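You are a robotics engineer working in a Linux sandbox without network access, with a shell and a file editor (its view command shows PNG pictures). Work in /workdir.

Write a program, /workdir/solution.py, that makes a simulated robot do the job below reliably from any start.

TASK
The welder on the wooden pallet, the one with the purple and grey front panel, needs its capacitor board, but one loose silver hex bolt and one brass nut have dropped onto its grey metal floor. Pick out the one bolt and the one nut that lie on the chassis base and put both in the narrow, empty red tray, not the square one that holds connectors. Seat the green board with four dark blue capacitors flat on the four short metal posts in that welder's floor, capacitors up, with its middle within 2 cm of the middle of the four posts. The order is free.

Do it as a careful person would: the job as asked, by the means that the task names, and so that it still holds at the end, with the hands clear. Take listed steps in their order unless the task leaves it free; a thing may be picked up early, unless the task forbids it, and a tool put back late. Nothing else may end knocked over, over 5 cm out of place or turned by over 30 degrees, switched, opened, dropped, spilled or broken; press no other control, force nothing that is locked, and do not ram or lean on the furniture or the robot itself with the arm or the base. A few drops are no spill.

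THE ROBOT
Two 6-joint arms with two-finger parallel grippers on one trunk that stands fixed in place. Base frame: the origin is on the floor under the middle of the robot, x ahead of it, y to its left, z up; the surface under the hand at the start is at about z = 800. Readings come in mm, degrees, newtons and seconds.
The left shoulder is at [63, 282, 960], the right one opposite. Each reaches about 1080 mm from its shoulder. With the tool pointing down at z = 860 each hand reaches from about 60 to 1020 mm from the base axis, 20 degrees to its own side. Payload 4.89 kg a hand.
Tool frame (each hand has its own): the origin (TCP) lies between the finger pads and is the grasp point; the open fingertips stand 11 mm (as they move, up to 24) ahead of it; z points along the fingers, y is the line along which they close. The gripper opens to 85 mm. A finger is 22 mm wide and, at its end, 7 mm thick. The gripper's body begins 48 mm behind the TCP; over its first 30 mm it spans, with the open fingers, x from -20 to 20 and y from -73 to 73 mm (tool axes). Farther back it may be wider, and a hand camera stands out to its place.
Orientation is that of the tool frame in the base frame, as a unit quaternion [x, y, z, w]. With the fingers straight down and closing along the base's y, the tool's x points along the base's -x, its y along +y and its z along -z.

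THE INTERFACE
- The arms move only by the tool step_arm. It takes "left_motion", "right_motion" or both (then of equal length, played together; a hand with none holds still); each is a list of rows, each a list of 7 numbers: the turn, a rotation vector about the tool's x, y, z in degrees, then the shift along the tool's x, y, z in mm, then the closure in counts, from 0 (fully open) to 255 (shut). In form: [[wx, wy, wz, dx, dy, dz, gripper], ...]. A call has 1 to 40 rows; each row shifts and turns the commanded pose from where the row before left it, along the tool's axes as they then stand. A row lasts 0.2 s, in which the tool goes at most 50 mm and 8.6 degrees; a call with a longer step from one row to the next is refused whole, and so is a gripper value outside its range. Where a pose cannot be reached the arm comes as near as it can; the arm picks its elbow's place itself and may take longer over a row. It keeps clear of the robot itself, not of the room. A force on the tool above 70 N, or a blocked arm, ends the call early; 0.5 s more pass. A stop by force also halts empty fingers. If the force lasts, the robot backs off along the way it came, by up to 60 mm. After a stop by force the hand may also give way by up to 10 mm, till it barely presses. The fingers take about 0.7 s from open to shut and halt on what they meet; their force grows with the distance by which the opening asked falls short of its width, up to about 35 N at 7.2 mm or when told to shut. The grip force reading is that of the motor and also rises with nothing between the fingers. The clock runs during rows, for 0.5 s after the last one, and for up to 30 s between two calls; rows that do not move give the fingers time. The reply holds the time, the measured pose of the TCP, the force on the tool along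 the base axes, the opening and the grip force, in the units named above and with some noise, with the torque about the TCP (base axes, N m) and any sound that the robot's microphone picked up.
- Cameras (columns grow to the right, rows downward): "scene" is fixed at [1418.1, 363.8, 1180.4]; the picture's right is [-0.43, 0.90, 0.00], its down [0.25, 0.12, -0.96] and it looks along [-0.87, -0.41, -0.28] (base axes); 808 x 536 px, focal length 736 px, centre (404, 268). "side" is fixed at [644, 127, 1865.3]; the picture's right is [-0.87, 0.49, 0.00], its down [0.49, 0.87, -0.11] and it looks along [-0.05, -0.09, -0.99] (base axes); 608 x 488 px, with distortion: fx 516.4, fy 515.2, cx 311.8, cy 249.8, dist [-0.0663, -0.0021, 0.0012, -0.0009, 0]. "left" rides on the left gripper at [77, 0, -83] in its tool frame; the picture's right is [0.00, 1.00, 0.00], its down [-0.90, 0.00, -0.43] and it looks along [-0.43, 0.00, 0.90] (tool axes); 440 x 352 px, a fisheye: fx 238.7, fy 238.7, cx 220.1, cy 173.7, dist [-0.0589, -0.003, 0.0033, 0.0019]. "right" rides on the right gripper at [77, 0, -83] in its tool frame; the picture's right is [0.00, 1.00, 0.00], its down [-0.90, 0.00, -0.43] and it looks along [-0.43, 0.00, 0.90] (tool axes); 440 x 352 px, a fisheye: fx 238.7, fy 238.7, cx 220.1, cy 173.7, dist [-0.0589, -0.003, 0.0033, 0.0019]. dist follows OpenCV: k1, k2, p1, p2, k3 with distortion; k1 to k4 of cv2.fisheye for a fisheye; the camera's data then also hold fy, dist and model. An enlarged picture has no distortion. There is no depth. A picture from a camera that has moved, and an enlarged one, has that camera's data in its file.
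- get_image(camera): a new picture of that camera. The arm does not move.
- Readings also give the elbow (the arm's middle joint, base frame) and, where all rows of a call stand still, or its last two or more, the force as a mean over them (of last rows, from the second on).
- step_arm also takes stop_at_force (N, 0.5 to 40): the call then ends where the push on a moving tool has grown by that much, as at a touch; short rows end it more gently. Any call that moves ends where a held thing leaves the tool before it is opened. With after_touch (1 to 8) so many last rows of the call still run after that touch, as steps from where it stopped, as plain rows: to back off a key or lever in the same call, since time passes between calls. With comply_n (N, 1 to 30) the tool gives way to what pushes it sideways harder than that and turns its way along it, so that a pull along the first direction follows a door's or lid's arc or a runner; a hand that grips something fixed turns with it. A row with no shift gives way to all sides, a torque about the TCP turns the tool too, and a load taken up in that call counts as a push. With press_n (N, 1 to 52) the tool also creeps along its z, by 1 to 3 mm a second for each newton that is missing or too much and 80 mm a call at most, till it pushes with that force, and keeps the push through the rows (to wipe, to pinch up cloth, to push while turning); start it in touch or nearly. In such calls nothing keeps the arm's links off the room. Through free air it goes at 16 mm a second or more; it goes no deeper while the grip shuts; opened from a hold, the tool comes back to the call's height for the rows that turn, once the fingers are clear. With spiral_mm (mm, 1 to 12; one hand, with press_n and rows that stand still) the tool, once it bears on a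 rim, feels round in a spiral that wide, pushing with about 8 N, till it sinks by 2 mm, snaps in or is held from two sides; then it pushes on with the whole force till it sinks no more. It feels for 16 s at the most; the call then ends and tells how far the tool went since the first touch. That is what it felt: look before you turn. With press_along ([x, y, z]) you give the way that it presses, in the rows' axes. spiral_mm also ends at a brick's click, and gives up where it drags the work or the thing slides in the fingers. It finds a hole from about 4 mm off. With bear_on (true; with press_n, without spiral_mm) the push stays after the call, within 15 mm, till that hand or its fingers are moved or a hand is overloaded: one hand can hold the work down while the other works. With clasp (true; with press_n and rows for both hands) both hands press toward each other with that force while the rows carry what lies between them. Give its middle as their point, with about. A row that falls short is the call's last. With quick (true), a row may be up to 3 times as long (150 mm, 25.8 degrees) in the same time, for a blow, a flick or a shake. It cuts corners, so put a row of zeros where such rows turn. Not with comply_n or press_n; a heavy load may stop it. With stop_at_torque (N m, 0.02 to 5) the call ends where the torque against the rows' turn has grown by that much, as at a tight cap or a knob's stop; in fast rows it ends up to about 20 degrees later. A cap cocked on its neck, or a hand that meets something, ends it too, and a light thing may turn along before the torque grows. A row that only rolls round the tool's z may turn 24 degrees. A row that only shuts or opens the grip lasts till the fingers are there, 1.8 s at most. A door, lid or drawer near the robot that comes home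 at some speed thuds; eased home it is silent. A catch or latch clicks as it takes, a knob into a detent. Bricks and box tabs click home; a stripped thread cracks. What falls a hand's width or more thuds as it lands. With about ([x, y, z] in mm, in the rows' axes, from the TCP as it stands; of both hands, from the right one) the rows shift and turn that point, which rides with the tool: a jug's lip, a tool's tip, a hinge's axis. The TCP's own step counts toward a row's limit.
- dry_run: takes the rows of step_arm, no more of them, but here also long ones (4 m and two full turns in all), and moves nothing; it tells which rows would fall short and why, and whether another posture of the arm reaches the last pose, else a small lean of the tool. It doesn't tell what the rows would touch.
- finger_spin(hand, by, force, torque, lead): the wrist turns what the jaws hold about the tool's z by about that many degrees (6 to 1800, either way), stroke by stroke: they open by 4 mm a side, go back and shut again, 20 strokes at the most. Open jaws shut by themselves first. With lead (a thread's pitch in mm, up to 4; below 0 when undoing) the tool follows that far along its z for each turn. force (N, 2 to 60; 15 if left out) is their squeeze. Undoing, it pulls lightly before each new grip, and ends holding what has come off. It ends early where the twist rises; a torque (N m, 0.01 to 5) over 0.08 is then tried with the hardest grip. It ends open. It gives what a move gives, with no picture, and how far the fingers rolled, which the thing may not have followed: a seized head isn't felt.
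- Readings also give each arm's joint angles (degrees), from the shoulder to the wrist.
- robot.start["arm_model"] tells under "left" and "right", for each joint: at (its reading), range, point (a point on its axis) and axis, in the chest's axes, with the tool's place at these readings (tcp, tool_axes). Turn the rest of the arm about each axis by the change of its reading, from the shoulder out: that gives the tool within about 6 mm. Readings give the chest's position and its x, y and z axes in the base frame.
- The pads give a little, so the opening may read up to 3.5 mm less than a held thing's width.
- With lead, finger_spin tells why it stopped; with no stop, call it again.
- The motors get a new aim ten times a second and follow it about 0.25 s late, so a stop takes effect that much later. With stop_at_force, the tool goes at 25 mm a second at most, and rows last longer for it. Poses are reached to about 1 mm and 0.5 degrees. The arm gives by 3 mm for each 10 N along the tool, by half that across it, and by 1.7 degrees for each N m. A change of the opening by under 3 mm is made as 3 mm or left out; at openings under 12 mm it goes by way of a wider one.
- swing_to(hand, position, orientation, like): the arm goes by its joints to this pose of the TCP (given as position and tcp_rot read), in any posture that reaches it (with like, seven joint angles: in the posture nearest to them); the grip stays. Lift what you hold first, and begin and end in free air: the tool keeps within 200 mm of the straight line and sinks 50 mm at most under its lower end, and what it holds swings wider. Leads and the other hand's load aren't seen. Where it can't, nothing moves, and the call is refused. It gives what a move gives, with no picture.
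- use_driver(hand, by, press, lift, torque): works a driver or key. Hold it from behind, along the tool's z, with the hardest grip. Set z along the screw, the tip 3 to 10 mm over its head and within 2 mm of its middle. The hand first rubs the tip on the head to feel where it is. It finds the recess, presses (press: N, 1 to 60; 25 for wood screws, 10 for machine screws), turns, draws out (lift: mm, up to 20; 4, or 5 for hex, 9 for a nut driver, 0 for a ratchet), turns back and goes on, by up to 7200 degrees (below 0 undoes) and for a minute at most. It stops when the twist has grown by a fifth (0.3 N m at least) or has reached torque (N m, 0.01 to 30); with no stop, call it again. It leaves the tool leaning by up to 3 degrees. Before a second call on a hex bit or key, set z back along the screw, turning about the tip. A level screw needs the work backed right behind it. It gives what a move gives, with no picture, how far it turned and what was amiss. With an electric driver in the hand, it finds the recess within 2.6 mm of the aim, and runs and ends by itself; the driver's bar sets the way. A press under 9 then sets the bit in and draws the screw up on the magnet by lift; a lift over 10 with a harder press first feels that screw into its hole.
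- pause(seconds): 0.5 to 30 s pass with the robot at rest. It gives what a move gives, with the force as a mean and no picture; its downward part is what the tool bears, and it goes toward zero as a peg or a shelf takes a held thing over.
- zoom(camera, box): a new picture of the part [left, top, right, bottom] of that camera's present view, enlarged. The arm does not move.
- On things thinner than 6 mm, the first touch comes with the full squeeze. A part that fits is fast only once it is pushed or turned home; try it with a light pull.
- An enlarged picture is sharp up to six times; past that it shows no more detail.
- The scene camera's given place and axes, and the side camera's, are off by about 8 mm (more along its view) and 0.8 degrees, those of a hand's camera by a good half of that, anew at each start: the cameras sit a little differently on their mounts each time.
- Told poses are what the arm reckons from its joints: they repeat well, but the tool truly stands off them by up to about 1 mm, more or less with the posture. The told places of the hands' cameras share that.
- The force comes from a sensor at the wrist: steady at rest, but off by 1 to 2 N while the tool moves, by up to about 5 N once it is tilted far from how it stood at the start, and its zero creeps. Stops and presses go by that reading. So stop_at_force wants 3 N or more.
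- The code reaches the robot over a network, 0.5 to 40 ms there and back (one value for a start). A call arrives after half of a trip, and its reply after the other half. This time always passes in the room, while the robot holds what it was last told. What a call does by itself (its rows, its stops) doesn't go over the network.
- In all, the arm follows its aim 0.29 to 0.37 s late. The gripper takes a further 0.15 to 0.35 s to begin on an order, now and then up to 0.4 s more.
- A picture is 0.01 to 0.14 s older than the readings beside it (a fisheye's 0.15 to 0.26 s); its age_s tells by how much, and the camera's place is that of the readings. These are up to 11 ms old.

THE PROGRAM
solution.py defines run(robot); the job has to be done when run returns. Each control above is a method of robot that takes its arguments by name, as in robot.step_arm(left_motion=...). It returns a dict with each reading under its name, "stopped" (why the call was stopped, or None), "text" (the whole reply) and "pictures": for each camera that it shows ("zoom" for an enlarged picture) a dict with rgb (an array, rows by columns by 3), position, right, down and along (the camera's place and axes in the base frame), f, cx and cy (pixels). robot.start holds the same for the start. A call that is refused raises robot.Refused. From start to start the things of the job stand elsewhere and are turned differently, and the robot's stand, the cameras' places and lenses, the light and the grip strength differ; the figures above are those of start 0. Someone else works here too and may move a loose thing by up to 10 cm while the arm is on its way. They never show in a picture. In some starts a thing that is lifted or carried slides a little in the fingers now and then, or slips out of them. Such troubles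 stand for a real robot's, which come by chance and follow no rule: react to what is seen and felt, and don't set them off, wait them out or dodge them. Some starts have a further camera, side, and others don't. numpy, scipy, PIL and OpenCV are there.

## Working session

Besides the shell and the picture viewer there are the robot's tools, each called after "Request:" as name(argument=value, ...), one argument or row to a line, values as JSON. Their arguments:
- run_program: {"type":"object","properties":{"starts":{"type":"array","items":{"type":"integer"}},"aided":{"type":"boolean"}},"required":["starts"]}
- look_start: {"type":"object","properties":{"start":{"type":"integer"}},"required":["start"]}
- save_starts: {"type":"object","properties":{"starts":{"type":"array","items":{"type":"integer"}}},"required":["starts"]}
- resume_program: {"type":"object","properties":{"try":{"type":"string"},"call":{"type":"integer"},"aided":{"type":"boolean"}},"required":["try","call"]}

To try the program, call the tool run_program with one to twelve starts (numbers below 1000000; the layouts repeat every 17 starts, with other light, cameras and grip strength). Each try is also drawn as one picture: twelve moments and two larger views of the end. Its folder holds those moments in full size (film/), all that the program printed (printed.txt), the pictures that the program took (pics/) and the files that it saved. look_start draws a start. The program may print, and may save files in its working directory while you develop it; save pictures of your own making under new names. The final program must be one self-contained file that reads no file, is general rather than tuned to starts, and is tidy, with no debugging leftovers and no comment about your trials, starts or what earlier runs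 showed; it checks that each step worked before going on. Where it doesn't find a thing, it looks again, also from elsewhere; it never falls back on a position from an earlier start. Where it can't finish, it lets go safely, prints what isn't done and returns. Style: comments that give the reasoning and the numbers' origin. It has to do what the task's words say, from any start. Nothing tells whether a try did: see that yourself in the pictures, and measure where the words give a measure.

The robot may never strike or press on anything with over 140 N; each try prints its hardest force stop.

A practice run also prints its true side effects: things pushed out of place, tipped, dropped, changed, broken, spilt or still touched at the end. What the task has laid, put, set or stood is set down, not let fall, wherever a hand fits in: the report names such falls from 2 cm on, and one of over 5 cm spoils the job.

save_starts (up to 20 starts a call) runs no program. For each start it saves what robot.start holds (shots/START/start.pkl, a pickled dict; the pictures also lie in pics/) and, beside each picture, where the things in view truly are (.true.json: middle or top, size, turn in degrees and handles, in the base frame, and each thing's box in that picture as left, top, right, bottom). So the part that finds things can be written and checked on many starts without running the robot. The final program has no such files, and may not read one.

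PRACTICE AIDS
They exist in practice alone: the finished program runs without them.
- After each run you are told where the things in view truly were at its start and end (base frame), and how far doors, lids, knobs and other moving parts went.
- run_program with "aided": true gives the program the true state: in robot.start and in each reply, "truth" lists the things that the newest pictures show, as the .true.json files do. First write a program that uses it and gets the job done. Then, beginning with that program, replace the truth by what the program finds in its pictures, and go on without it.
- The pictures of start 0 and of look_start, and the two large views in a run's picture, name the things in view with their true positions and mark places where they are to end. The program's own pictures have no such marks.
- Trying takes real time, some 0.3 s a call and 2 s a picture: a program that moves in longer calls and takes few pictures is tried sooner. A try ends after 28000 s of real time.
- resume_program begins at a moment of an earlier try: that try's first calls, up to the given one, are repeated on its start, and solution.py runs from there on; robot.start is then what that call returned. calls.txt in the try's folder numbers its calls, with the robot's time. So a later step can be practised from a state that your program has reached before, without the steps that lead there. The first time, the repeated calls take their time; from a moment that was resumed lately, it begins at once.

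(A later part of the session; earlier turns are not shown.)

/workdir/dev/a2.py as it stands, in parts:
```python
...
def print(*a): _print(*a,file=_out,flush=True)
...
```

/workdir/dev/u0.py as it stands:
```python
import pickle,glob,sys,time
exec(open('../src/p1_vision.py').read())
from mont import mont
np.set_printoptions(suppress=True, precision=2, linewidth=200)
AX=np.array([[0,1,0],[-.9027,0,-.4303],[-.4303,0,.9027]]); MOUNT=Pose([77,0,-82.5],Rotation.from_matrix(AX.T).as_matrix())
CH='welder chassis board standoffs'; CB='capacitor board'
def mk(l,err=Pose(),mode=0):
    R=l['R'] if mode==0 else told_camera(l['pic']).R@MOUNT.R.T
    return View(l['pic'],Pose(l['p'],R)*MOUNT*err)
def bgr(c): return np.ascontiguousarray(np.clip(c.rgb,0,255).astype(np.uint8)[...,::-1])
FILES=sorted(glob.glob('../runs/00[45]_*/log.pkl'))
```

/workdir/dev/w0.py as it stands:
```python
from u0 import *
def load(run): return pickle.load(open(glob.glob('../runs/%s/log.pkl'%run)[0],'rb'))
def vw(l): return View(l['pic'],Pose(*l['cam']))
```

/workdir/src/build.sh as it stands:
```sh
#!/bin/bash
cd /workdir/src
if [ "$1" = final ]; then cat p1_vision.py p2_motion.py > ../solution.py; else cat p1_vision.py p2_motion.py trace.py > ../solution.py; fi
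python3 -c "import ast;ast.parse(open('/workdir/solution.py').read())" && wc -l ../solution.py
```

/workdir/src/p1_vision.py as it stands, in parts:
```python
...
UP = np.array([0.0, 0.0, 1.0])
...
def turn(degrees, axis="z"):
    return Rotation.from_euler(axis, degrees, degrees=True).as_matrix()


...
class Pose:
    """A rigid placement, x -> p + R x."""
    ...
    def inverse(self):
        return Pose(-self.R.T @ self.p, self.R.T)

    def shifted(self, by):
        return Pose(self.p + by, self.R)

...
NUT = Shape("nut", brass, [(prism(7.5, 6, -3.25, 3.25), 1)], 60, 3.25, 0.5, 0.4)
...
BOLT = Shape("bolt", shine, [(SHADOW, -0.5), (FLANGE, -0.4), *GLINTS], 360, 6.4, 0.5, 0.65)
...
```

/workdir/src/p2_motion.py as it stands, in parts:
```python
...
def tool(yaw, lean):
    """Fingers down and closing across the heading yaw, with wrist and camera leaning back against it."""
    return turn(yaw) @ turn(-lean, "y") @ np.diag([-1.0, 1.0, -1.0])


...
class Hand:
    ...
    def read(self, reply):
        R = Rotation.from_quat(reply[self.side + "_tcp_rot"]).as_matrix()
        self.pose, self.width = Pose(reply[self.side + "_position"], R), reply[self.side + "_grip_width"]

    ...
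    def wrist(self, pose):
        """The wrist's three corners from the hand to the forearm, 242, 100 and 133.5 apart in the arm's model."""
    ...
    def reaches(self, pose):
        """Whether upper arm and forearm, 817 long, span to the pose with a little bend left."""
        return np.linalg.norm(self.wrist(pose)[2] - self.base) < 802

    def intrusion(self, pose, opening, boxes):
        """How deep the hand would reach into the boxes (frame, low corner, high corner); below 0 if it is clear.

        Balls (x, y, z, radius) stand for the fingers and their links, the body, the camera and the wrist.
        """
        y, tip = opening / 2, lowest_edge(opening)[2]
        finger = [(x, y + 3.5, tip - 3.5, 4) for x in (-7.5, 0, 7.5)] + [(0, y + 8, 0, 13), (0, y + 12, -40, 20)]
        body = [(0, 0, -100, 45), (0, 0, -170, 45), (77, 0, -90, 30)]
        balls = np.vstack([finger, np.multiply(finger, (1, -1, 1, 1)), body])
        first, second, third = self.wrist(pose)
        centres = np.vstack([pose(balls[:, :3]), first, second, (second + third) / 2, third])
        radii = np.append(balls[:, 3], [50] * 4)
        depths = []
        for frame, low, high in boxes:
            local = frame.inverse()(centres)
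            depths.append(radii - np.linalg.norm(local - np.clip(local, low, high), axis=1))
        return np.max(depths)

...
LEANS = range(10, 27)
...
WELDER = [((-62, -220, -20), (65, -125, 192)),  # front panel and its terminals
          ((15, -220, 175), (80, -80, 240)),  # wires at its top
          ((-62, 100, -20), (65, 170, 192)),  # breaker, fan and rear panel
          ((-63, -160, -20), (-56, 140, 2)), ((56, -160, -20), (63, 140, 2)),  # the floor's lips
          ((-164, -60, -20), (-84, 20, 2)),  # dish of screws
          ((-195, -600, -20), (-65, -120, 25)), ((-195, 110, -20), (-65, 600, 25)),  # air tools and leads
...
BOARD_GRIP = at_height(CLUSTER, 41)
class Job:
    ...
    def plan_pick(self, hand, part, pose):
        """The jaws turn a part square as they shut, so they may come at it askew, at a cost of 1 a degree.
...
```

Request:
run_program(
  starts=[2,5,9],
  aided=true,
)

```text
start 2: the program ran to its end; ended at 239 s after 134 calls; force stops 0; side effects: none; picture: runs/011_start2/film.png
truly, at the start (base frame, mm): hex bolt middle [897.0, -97.0, 814.0], turned -90.0 degrees; red bolt tray middle [639.0, 416.0, 811.0], turned -155.0 degrees; brass nut middle [906.0, -152.0, 813.0], turned -90.0 degrees; capacitor board middle [505.0, 88.0, 825.0], turned -90.0 degrees; welder chassis board standoffs top [911.0, -116.0, 820.0], turned -86.0 degrees; spare black air screwdriver middle [734.0, 326.0, 821.0], turned 0.0 degrees; current knob middle [887.0, -296.0, 960.0], turned to 0.0 degrees (shut -135.0, open 135.0); spade terminal middle [708.0, 112.0, 803.0], turned 134.0 degrees; driver bit middle [794.0, -214.0, 818.0], slid to 0.0 (shut 0.0, open 3.0); current twisted wires middle [920.0, -278.0, 1015.0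]; screw dish middle [787.0, -136.0, 810.0], turned -90.0 degrees; left pallet stop middle [809.0, 217.0, 800.0], turned to -0.0 degrees (shut 0.0, open 175.0); current wire connector middle [919.0, -314.0, 1022.0], turned -105.0 degrees; lamp wire connector middle [944.0, -198.0, 1009.0], turned -113.0 degrees; lamp twisted wires middle [943.0, -232.0, 1002.0]; arc force twisted wires middle [953.0, -259.0, 1018.0]
truly, at the end (base frame, mm): hex bolt middle [862.0, -53.0, 815.0], turned 68.0 degrees; red bolt tray middle [639.0, 416.0, 811.0], turned -155.0 degrees; brass nut middle [639.0, 393.0, 807.0], turned -42.0 degrees; capacitor board middle [505.0, 88.0, 825.0], turned -90.0 degrees; welder chassis board standoffs top [911.0, -116.0, 820.0], turned -86.0 degrees; hand brush middle [360.0, 770.0, 839.0], turned -86.0 degrees
truly, parts that move: current knob turns from -135 (shut) to 135 (open) degrees: 0 at the start, 0 to 0 on the way, 0 at the end; driver bit slides from 0 (shut) to 3 (open) mm: 0 at the start, 0 to 0 on the way, 0 at the end; left pallet stop turns from 0 (shut) to 175 (open) degrees: -0 at the start, -0 to -0 on the way, -0 at the end; fan rotor turns from 0 (shut) to 360 (open) degrees: -0 at the start, -0 to -0 on the way, -0 at the end; breaker toggle turns from -25 (shut) to 25 (open) degrees: -25 at the start, -25 to -25 on the way, -25 at the end; conveyor roller 11 turns from 0 (shut) to 360 (open) degrees: 0 at the start, 0 to 0 on the way, 0 at the end
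picked nut P([ 906.2 -151.5  813.2] y-0.0 t0.0) by P([ 909.3 -152.5  868. ] y0.6 t169.8) 12.8
picked bolt P([902.4 -96.8 816.4] y-0.0 t0.0) by P([906.7 -96.8 868.6] y-0.8 t170.4) 12.8
let fall at [900.4 -93.9 842.3]
setback: simulated slip
picked bolt P([906.1 -96.4 816.4] y-15.0 t0.0) by P([909.9 -97.7 868. ] y-16.2 t169.8) 12.8
let fall at [905.  -92.8 842.2]
setback: simulated slip
picked bolt P([883.5 -42.  816.4] y120.0 t0.0) by P([883.6 -41.3 869. ] y102.4 t164.2) 11.2
let fall at [881.  -50.8 842.5]
setback: simulated slip
setback: no hand can get at the bolt
setback: no hand can get at the bolt
setback: no hand can get at the bolt
setback: no hand can get at the bolt
setback: no hand can get at the bolt
stopped: 8 tries weren't enough
not seen in its place: bolt, board

start 5: the program ran to its end; ended at 215 s after 118 calls; force stops 0; side effects: none; picture: runs/011_start5/film.png
truly, at the start (base frame, mm): hex bolt middle [947.0, -97.0, 814.0], turned -90.0 degrees; red bolt tray middle [613.0, 244.0, 811.0], turned 145.0 degrees; brass nut middle [956.0, -152.0, 813.0], turned -90.0 degrees; capacitor board middle [503.0, -40.0, 825.0], turned -90.0 degrees; welder chassis board standoffs top [961.0, -116.0, 820.0], turned -86.0 degrees; connector housing middle [728.0, -436.0, 808.0], turned -56.0 degrees; connector housing middle [762.0, -436.0, 808.0], turned 44.0 degrees; red connector tray middle [745.0, -452.0, 811.0], turned -88.0 degrees; connector housing middle [728.0, -470.0, 808.0], turned -25.0 degrees; connector housing middle [762.0, -470.0, 808.0], turned -60.0 degrees; current wire connector middle [969.0, -314.0, 1022.0], turned -105.0 degrees; current twisted wires middle [970.0, -278.0, 1015.0]; driver bit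 middle [844.0, -214.0, 818.0], slid to 0.0 (shut 0.0, open 3.0); air screwdriver middle [890.0, -331.0, 819.0], turned 23.0 degrees; right pallet stop middle [858.0, -417.0, 800.0], turned to -0.0 degrees (shut 0.0, open 175.0); driver direction switch middle [922.0, -377.0, 843.0], turned to 0.0 degrees (shut 0.0, open 90.0)
truly, at the end (base frame, mm): hex bolt middle [1002.0, -79.0, 815.0], turned 32.0 degrees; red bolt tray middle [613.0, 244.0, 811.0], turned 145.0 degrees; brass nut middle [616.0, 252.0, 807.0], turned -46.0 degrees; capacitor board middle [503.0, -40.0, 825.0], turned -90.0 degrees; welder chassis board standoffs top [961.0, -116.0, 820.0], turned -86.0 degrees; hand brush middle [410.0, 770.0, 839.0], turned -86.0 degrees
truly, parts that move: driver bit slides from 0 (shut) to 3 (open) mm: 0 at the start, 0 to 0 on the way, 0 at the end; right pallet stop turns from 0 (shut) to 175 (open) degrees: -0 at the start, -0 to -0 on the way, -0 at the end; driver direction switch turns from 0 (shut) to 90 (open) degrees: 0 at the start, 0 to 0 on the way, 0 at the end; left pallet stop turns from 0 (shut) to 175 (open) degrees: -0 at the start, -0 to -0 on the way, -0 at the end; fan rotor turns from 0 (shut) to 360 (open) degrees: -0 at the start, -0 to -0 on the way, -0 at the end; arc force knob turns from -135 (shut) to 135 (open) degrees: 0 at the start, 0 to 0 on the way, 0 at the end; breaker toggle turns from -25 (shut) to 25 (open) degrees: -25 at the start, -25 to -25 on the way, -25 at the end
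picked nut P([ 955.1 -151.7  813.2] y-0.0 t0.0) by P([ 958.3 -151.5  868.4] y-0.8 t167.9) 12.8
picked bolt P([952.6 -97.  816.4] y-2.5 t0.0) by P([953.  -97.4 868.2] y-2.2 t166.0) 12.8
let fall at [ 948.6 -101.   842.3]
setback: simulated slip
picked bolt P([996.8 -86.3 816.4] y-160.0 t0.0) by P([994.7 -85.8 868.5] y2.7 t153.6) 11.2
let fall at [995.7 -85.9 841.7]
setback: simulated slip
setback: no hand can get at the bolt
setback: no hand can get at the bolt
setback: no hand can get at the bolt
setback: no hand can get at the bolt
setback: no hand can get at the bolt
setback: no hand can get at the bolt
stopped: 8 tries weren't enough
not seen in its place: bolt, board

start 9: the program ran to its end; ended at 409 s after 213 calls; force stops 0; side effects: none; picture: runs/011_start9/film.png
truly, at the start (base frame, mm): hex bolt middle [847.0, -47.0, 814.0], turned -90.0 degrees; red bolt tray middle [445.0, 331.0, 811.0], turned -55.0 degrees; brass nut middle [856.0, -102.0, 813.0], turned -90.0 degrees; capacitor board middle [394.0, -16.0, 825.0], turned -90.0 degrees; welder chassis board standoffs top [861.0, -66.0, 820.0], turned -86.0 degrees; connector housing middle [628.0, -386.0, 808.0], turned -56.0 degrees; connector housing middle [662.0, -386.0, 808.0], turned 44.0 degrees; sleeved lead connector middle [662.0, 89.0, 803.0], turned 162.0 degrees; red connector tray middle [645.0, -402.0, 811.0], turned -88.0 degrees; driver bit middle [744.0, -164.0, 818.0], slid to 0.0 (shut 0.0, open 3.0); current knob middle [837.0, -246.0, 960.0], turned to 0.0 degrees (shut -135.0, open 135.0); connector housing middle [628.0, -420.0, 808.0], turned -25.0 degrees; connector housing middle [662.0, -420.0, 808.0], turned -60.0 degrees; current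 wire connector middle [869.0, -264.0, 1022.0], turned -105.0 degrees; current twisted wires middle [870.0, -228.0, 1015.0]; red lead middle [739.0, 96.0, 817.0]
truly, at the end (base frame, mm): hex bolt middle [728.0, -25.0, 804.0], turned -122.0 degrees; red bolt tray middle [445.0, 331.0, 811.0], turned -55.0 degrees; brass nut middle [453.0, 333.0, 807.0], turned -34.0 degrees; capacitor board middle [394.0, -16.0, 825.0], turned -90.0 degrees; welder chassis board standoffs top [862.0, -66.0, 820.0], turned -86.0 degrees; hand brush middle [310.0, 820.0, 839.0], turned -86.0 degrees; connector housing middle [628.0, -386.0, 808.0], turned -56.0 degrees; current knob middle [840.0, -247.0, 960.0], turned to -0.0 degrees (shut -135.0, open 135.0); current wire connector middle [871.0, -265.0, 1022.0], turned -104.0 degrees; current twisted wires middle [872.0, -228.0, 1015.0]; connector housing middle [662.0, -386.0, 808.0], turned 44.0 degrees; red connector tray middle [645.0, -402.0, 811.0], turned -88.0 degrees; connector housing middle [628.0, -420.0, 808.0], turned -25.0 degrees; driver bit middle [741.0, -166.0, 818.0], slid to 0.0 (shut 0.0, open 3.0); small screw middle [710.0, -101.0, 811.0], turned -96.0 degrees; small screw middle [717.0, -112.0, 811.0], turned 82.0 degrees
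truly, parts that move: driver bit slides from 0 (shut) to 3 (open) mm: 0 at the start, 0 to 0 on the way, 0 at the end; current knob turns from -135 (shut) to 135 (open) degrees: 0 at the start, 0 to 0 on the way, -0 at the end; arc force knob turns from -135 (shut) to 135 (open) degrees: 0 at the start, 0 to 0 on the way, 0 at the end; fan rotor turns from 0 (shut) to 360 (open) degrees: -0 at the start, -0 to -0 on the way, -0 at the end; left pallet stop turns from 0 (shut) to 175 (open) degrees: -0 at the start, -0 to -0 on the way, -0 at the end; breaker toggle turns from -25 (shut) to 25 (open) degrees: -25 at the start, -25 to -25 on the way, -25 at the end; driver direction switch turns from 0 (shut) to 90 (open) degrees: 0 at the start, 0 to 0 on the way, 0 at the end
picked nut P([ 856.  -101.7  813.2] y2.5 t0.0) by P([ 859.5 -101.9  868.3] y4.8 t170.0) 13.3
picked bolt P([851.5 -46.7 816.4] y-0.0 t0.0) by P([856.  -47.1 867.8] y-1.5 t170.2) 12.9
let fall at [849.8 -50.2 841.9]
setback: simulated slip
setback: the fingers met something beside the bolt
setback: the fingers met something beside the bolt
picked bolt P([860.  -63.6 816.4] y70.0 t0.0) by P([862.8 -70.2 867.3] y-18.1 t169.9) 21.5
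let fall at [857.9 -65.2 841.5]
setback: simulated slip
picked bolt P([817.9 -47.8 816.4] y70.0 t0.0) by P([820.7 -53.5 867.8] y-5.6 t169.6) 22.9
let fall at [811.7 -24.1 841.5]
setback: simulated slip
picked bolt P([814.  -54.9 816.4] y-45.0 t0.0) by P([818.1 -56.3 868.2] y-15.8 t167.8) 13.7
let fall at [714.7 -30.7 842.7]
setback: simulated slip
stopped: the bolt isn't to be seen
not seen in its place: bolt, board
```

```bash
cd /workdir && grep -n -B13 "met something" runs/011_start9/trace.txt | grep -E "step|pick" | cut -c1-150; python3 - <<'EOF'
import pickle
last=None
for l in pickle.load(open('/workdir/runs/011_start9/log.pkl','rb')):
    for t in l['truth'] or []:
        if t['name'] in('current knob',):
            if t['centre']!=last: print(l['t'],t['name'],t['centre']); last=t['centre']
last=None
for l in pickle.load(open('/workdir/runs/011_start9/log.pkl','rb')):
    for t in l['truth'] or []:
        if t['name'] in('driver bit',):
            if t['centre']!=last: print(l['t'],t['name'],t['centre']); last=t['centre']
EOF
```

```text
118- 132.9  > pick ( bolt/shine P([860.  -61.9 816.4] y72.5 t0.0))
119- 137.3    step r 14  P([856.1 -73.2 924.3] y71.9 t170.4) tipz 911.6 w 85.1 F [-0.6, 0.3, 0.1]  
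120- 139.2    step r 1  P([856.1 -73.2 924.3] y71.9 t170.4) tipz 899.4 w 33.7 F [-0.6, 0.2, -0.2]  
121- 140.7    step r 4  P([858.1 -67.2 885.4] y72.3 t169.9) tipz 860.4 w 33.7 F [-0.7, 0.2, 0.3]  
125- 143.0    step r 4  P([860.2 -61.2 850. ] y71.9 t170.0) tipz 825.1 w 33.7 F [-0.5, 0.5, 0.0]  
129- 145.1    step r 3  P([861.4 -58.2 849.1] y72.4 t170.1) tipz 824.2 w 33.7 F [-1.1, 0.2, -0.2]  
130- 148.6    step r 14 {'stop_at_force': 4} P([863.4 -57.9 842.2] y71.9 t169.7) tipz 817.2 w 33.7 F [-0.9, 0.8, -0.7]  the right forearm leant on som
131: 149.7    !! pick Setback('the fingers met something beside the bolt')
142- 158.9  > pick ( bolt/shine P([859.9 -62.6 816.4] y72.5 t0.0))
143- 162.7    step r 11  P([852.2 -73.1 924.8] y52.0 t170.0) tipz 912.0 w 85.1 F [-0.9, 0.4, 0.0]  hardest press of base, trunk or arm so far: 48 N
144- 164.4    step r 1  P([852.2 -73.1 924.9] y52.0 t170.0) tipz 899.9 w 32.9 F [-0.5, 0.5, -0.7]  hardest press of base, trunk or arm so far: 48 N
145- 166.1    step r 5  P([856.6 -67.  884.8] y52.0 t170.0) tipz 859.8 w 32.9 F [-0.4, 0.1, -0.2]  hardest press of base, trunk or arm so far: 48 N
149- 168.3    step r 4  P([860.  -62.4 850.3] y52.0 t170.0) tipz 825.3 w 32.9 F [-1.2, 0.5, -0.4]  hardest press of base, trunk or arm so far: 48 N
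153- 170.4    step r 3  P([862.8 -59.6 848.4] y52.0 t170.0) tipz 823.4 w 32.9 F [-0.6, 0.0, -0.5]  hardest press of base, trunk or arm so far: 48 N
154- 173.7    step r 13 {'stop_at_force': 4} P([865.  -59.3 844. ] y52.0 t169.3) tipz 818.9 w 32.9 F [-0.7, 0.3, -0.6]  the right forearm leant on som
155: 174.8    !! pick Setback('the fingers met something beside the bolt')
30.2 current knob [837.0, -246.0, 960.0]
158.9 current knob [837.0, -247.0, 960.0]
183.2 current knob [837.0, -248.0, 960.0]
213.9 current knob [840.0, -248.0, 960.0]
244.1 current knob [840.0, -247.0, 960.0]
15.0 driver bit [744.0, -164.0, 818.0]
158.9 driver bit [741.0, -167.0, 818.0]
244.1 driver bit [741.0, -166.0, 818.0]
```

```bash
cd /workdir && sed -n '130p;154p' runs/011_start9/trace.txt | cut -c130-420; grep -n "leant\|hardest press" runs/011_start9/trace.txt | cut -c1-60,120-330 | awk 'NR<3 || /leant/' | head; grep -l "leant\|hardest press" runs/*/trace.txt; grep -m2 "leant\|hardest press" runs/007_start2/trace.txt | cut -c1-400; ls runs/011_start9/film; python3 - <<'EOF'
import pickle,numpy as np
s=pickle.load(open('/workdir/shots/9/start.pkl','rb'))
m=s['arm_model']['right']
np.set_printoptions(suppress=True,precision=1,linewidth=200)
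print({k:(v if not isinstance(v,list) or len(v)<4 else '...') for k,v in m.items()})
for j in m.get('joints',[]): print(j)
EOF
```

```text
earm leant on something, up to 48 N|hardest press of base, trunk or arm so far: 48 N
earm leant on something, up to 51 N|hardest press of base, trunk or arm so far: 51 N
130: 148.6    step r 14 {'stop_at_force': 4} P([863.4 -57.9  the right forearm leant on something, up to 48 N|hardest press of base, trunk or arm so far: 48 N
133: 152.3    step r 10  P([857.  -73.1 911.3] y71.8 t170.2)eant on something, up to 48 N|hardest press of base, trunk or arm so far: 48 N
154: 173.7    step r 13 {'stop_at_force': 4} P([865.  -59.3  the right forearm leant on something, up to 51 N|hardest press of base, trunk or arm so far: 51 N
178: 197.4    step r 14 {'stop_at_force': 4} P([863.6 -69.7  stopped in row 14 (right hand): the force on the tool changed by as much as was asked; the commanded pose now  the right forearm leant on something, up to 10 N|hardest press of base, trunk or arm so far: 51 N
runs/011_start9/trace.txt
00_0s.png
01_19s.png
02_48s.png
03_72s.png
04_100s.png
05_121s.png
06_154s.png
07_183s.png
08_230s.png
09_270s.png
10_352s.png
11_409s.png
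{'at': '...', 'range': '...', 'point': '...', 'axis': '...', 'slides': '...', 'tcp': [514.8, -221.0, 98.1], 'tool_axes': [[-1.0, 0.0006, 0.0], [0.0006, 1.0, -0.0001], [0.0, -0.0001, -1.0]]}
```

```bash
cd /workdir/dev && cat > f0.py <<'EOF'
from w0 import *
exec(open('../src/p2_motion.py').read())
h=Hand.__new__(Hand); h.sign=-1; h.base=np.array([60.,-420,960])
def show(tag,W,p,yaw,lean,h=h):
    pose=Pose(p,tool(yaw,lean)); a,b,c=h.wrist(pose); Wi=W.inverse()
    d=[np.linalg.norm(Wi(c)-np.clip(Wi(c),lo,hi)) for lo,hi in WELDER[:3]]
    print(tag,'first',Wi(a).round(),'second',Wi(b).round(),'third',Wi(c).round(),'dist',np.round(d),'intr %.0f'%h.intrusion(pose,33,[(W,l,hi) for l,hi in WELDER[:3]]))
W=Pose((861,-66,820),turn(4))
show('hit48',W,(863.4,-57.9,842.2),71.9,10.3)
show('hit51',W,(865,-59.3,844),52,10.7)
show('hit10',W,(863.6,-69.7,835),-18,10)
for x in (861,911,961):
  for y in (-66,-116,-166):
    W=Pose((x,y,820),turn(4))
    lean=12 if x==961 else 10
    show('nut %d %d'%(x,y),W,W((-2,-36,14.5)),0,lean)
W=Pose((861,-66,820),turn(4)); show('bolt',W,W((-6,19,14.5)),0,10)
hl=Hand.__new__(Hand); hl.sign=1; hl.base=np.array([60.,420,960])
show('left007',Pose((911,-116,820),turn(4)),(896,-97,836),0,26,hl)
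EOF
python3 f0.py; sed -n '165,182p' ../runs/011_start9/trace.txt | cut -c1-110; python3 - <<'EOF'
import json,glob
t=json.load(open('/workdir/shots/9/pics/000_scene.true.json')) if glob.glob('/workdir/shots/9/pics/000_scene.true.json') else None
L=t if isinstance(t,list) else t.get('things',t)
for o in L:
    if any(k in o['name'] for k in ('wire','panel','weld','knob','fan','breaker')): print({k:v for k,v in o.items() if k not in('box','handles','moves','axis','pivot','now','shut_open')})
EOF
```

```text
hit48 first [-13. -32. 260.] second [-112.  -48.  251.] third [ -90. -180.  251.] dist [ 65. 106. 287.] intr -9
hit51 first [-26. -27. 262.] second [-123.  -43.  247.] third [-101. -175.  247.] dist [ 67. 116. 283.] intr -17
hit10 first [-37.  12. 253.] second [-133.   -9.  239.] third [-105. -140.  239.] dist [ 63. 120. 248.] intr -13
nut 861 -66 first [-44. -33. 253.] second [-141.  -49.  236.] third [-119. -181.  236.] dist [ 72. 134. 290.] intr -20
nut 861 -116 first [-44. -33. 253.] second [-142.  -43.  236.] third [-128. -176.  236.] dist [ 79. 143. 287.] intr -20
nut 861 -166 first [-44. -33. 253.] second [-142.  -37.  236.] third [-137. -170.  236.] dist [ 87. 152. 284.] intr -20
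nut 911 -66 first [-44. -33. 253.] second [-141.  -48.  236.] third [-121. -180.  236.] dist [ 74. 136. 289.] intr -20
nut 911 -116 first [-44. -33. 253.] second [-142.  -42.  236.] third [-130. -175.  236.] dist [ 81. 145. 287.] intr -20
nut 911 -166 first [-44. -33. 253.] second [-142.  -36.  236.] third [-138. -170.  236.] dist [ 88. 153. 284.] intr -20
nut 961 -66 first [-52. -32. 251.] second [-149.  -46.  231.] third [-130. -178.  231.] dist [ 79. 145. 289.] intr -25
nut 961 -116 first [-52. -32. 251.] second [-150.  -41.  231.] third [-138. -174.  231.] dist [ 86. 153. 287.] intr -25
nut 961 -166 first [-52. -32. 251.] second [-150.  -35.  231.] third [-146. -169.  231.] dist [ 93. 161. 284.] intr -25
bolt first [-48.  22. 253.] second [-144.   -1.  236.] third [-113. -131.  236.] dist [ 68. 128. 240.] intr -18
left007 first [-119.   27.  234.] second [-198.   74.  194.] third [-130.  189.  194.] dist [321. 306.  71.] intr -21
 183.2  > use ( )
 183.2  > pick ( bolt/shine P([860.  -63.6 816.4] y70.0 t0.0))
 186.4    step r 8  P([845.8 -64.4 924.9] y-18.1 t170.0) tipz 912.1 w 85.1 F [0.0, 0.4, -0.4]  hardest press o
 187.9    step r 1  P([845.8 -64.4 924.9] y-18.1 t170.0) tipz 900.9 w 41.4 F [-0.3, 0.6, -0.4]  hardest press 
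 189.6    step r 5  P([853.7 -67.3 884.5] y-18.1 t170.1) tipz 860.5 w 41.4 F [0.1, 0.6, -0.3]  hardest press o
 189.6    look 27
 189.6    find_shape ( bolt/shine [860.  -63.6 810. ] 20) -> (0.98 P([857.  -64.1 816.4] y75.0 t0.0)) 0.64 0.6
 189.6    find_shape ( bolt/tint [860.  -63.6 810. ] 20) -> (1.38 P([860.3 -64.4 816.4] y70.0 t0.0)) 0.88 0.89
 191.8    step r 4  P([859.6 -69.1 848.6] y-18.1 t170.2) tipz 824.6 w 41.4 F [0.8, 0.7, -0.4]  hardest press o
 191.8    look 28
 191.8    find_shape ( bolt/shine [860.3 -64.4 810. ] 20) -> (1.02 P([856.3 -63.1 816.4] y77.5 t0.0)) 0.67 0.6
 191.8    find_shape ( bolt/tint [860.3 -64.4 810. ] 20) -> (1.38 P([860.8 -64.1 816.4] y70.0 t0.0)) 0.89 0.90
 193.9    step r 3  P([862.  -70.  848.7] y-17.5 t169.6) tipz 824.6 w 41.4 F [0.0, 0.8, -0.6]  hardest press o
 197.4    step r 14 {'stop_at_force': 4} P([863.6 -69.7 834.1] y-18.1 t169.8) tipz 810.0 w 41.4 F [-0.1, 0.5, 
 199.7    step r 3  P([862.7 -70.2 834.6] y-18.1 t169.9) tipz 810.5 w 41.4 F [-0.4, 0.2, -0.8]  hardest press 
 201.8    step r 1  P([862.6 -70.  835.4] y-18.1 t169.9) tipz 809.6 w 21.5 F [0.0, 0.4, 1.2]  hardest press of
 203.5    step r 5  P([862.8 -70.2 867.3] y-18.1 t169.9) tipz 841.5 w 21.5 F [0.3, -0.2, -1.2]  hardest press 
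 203.5  > deliver ( bolt/shine)
{'name': 'welder chassis board standoffs', 'top': [861.0, -66.0, 820.0], 'size': [132.0, 110.0], 'yaw': -86.0}
{'name': 'current knob', 'centre': [837.0, -246.0, 960.0]}
{'name': 'current wire connector', 'centre': [869.0, -264.0, 1022.0], 'size': [4.0, 9.0, 9.0], 'yaw': -105.0, 'tilt': 84, 'foot_top_z': [1020.0, 1025.0]}
{'name': 'current twisted wires', 'centre': [870.0, -228.0, 1015.0], 'corners': [[869.0, -264.0, 1022.0], [872.0, -213.0, 1018.0], [859.0, -210.0, 1003.0], [869.0, -264.0, 1022.0]], 'top_z': 1024.0}
```

View /workdir/runs/011_start9/film/03_72s.png

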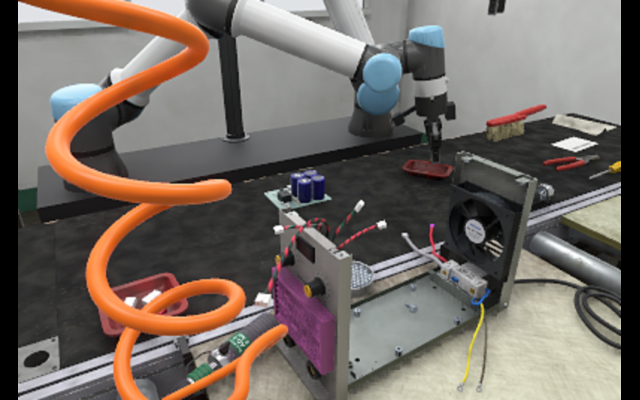

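```bash
cd /workdir/src && python3 - <<'EOF'
s=open('p2_motion.py').read()
def rep(a,b):
    global s
    assert s.count(a)==1,(s.count(a),a)
    s=s.replace(a,b)
rep('''        radii = np.append(balls[:, 3], [50] * 4)
''','''        # The forearm's end juts out by 67 round the third corner. It gets 8 to spare, as a touch there isn't felt.
        radii = np.append(balls[:, 3], [50, 50, 50, 75])
''')
open('p2_motion.py','w').write(s)
EOF
./build.sh && cd ../dev && cat > f1.py <<'EOF'
from w0 import *
exec(open('../src/p2_motion.py').read())
h=Hand.__new__(Hand); h.sign=-1; h.base=np.array([60.,-420,960])
j=Job.__new__(Job); j.tried=[]; j.board=Pose((450,0,800)); j.tray=Pose((500,300,822))
if __name__=='__main__':
  for x in (861,911,961):
    for y in (-66,-116,-166):
        j.welder=W=Pose((x,y,820),turn(4)); o=[]
        for part,p in ((NUT,(x-5,y-36,813)),(BOLT,(x-9,y+19,816))):
            g,op=j.plan_pick(h,part,Pose(p)); c=W.inverse()(h.wrist(g)[2])
            o.append('yaw %.0f lean %.0f dist %.0f'%(g.yaw,180-g.tilt,np.linalg.norm(c-np.clip(c,*WELDER[0]))))
        seat=W; grips=[Pose(BOARD_GRIP,tool(0,l)) for l in LEANS]; grips=[g for g in grips if h.reaches((seat*g).shifted(25*UP))]; g=seat*grips[min(5,len(grips)-1)]
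        c=W.inverse()(h.wrist(g)[2]); o.append('board lean %.0f dist %.0f'%(180-g.tilt,np.linalg.norm(c-np.clip(c,*WELDER[0]))))
        print(x,y,*o,sep=' | ')
EOF
python3 f1.py
```

```text
1115 ../solution.py
861 | -66 | yaw -0 lean 12 dist 78 | yaw -2 lean 16 dist 78 | board lean 15 dist 78
861 | -116 | yaw 2 lean 10 dist 82 | yaw 0 lean 14 dist 82 | board lean 15 dist 84
861 | -166 | yaw -2 lean 10 dist 89 | yaw 2 lean 10 dist 81 | board lean 15 dist 90
911 | -66 | yaw -1 lean 12 dist 80 | yaw 2 lean 16 dist 81 | board lean 16 dist 80
911 | -116 | yaw 1 lean 10 dist 83 | yaw -1 lean 12 dist 79 | board lean 15 dist 85
911 | -166 | yaw 2 lean 10 dist 90 | yaw 1 lean 10 dist 82 | board lean 15 dist 92
961 | -66 | yaw 3 lean 14 dist 87 | yaw 1 lean 20 dist 94 | board lean 26 dist 96
961 | -116 | yaw -0 lean 12 dist 88 | yaw 3 lean 14 dist 86 | board lean 23 dist 98
961 | -166 | yaw 2 lean 10 dist 91 | yaw 0 lean 10 dist 83 | board lean 19 dist 98
```

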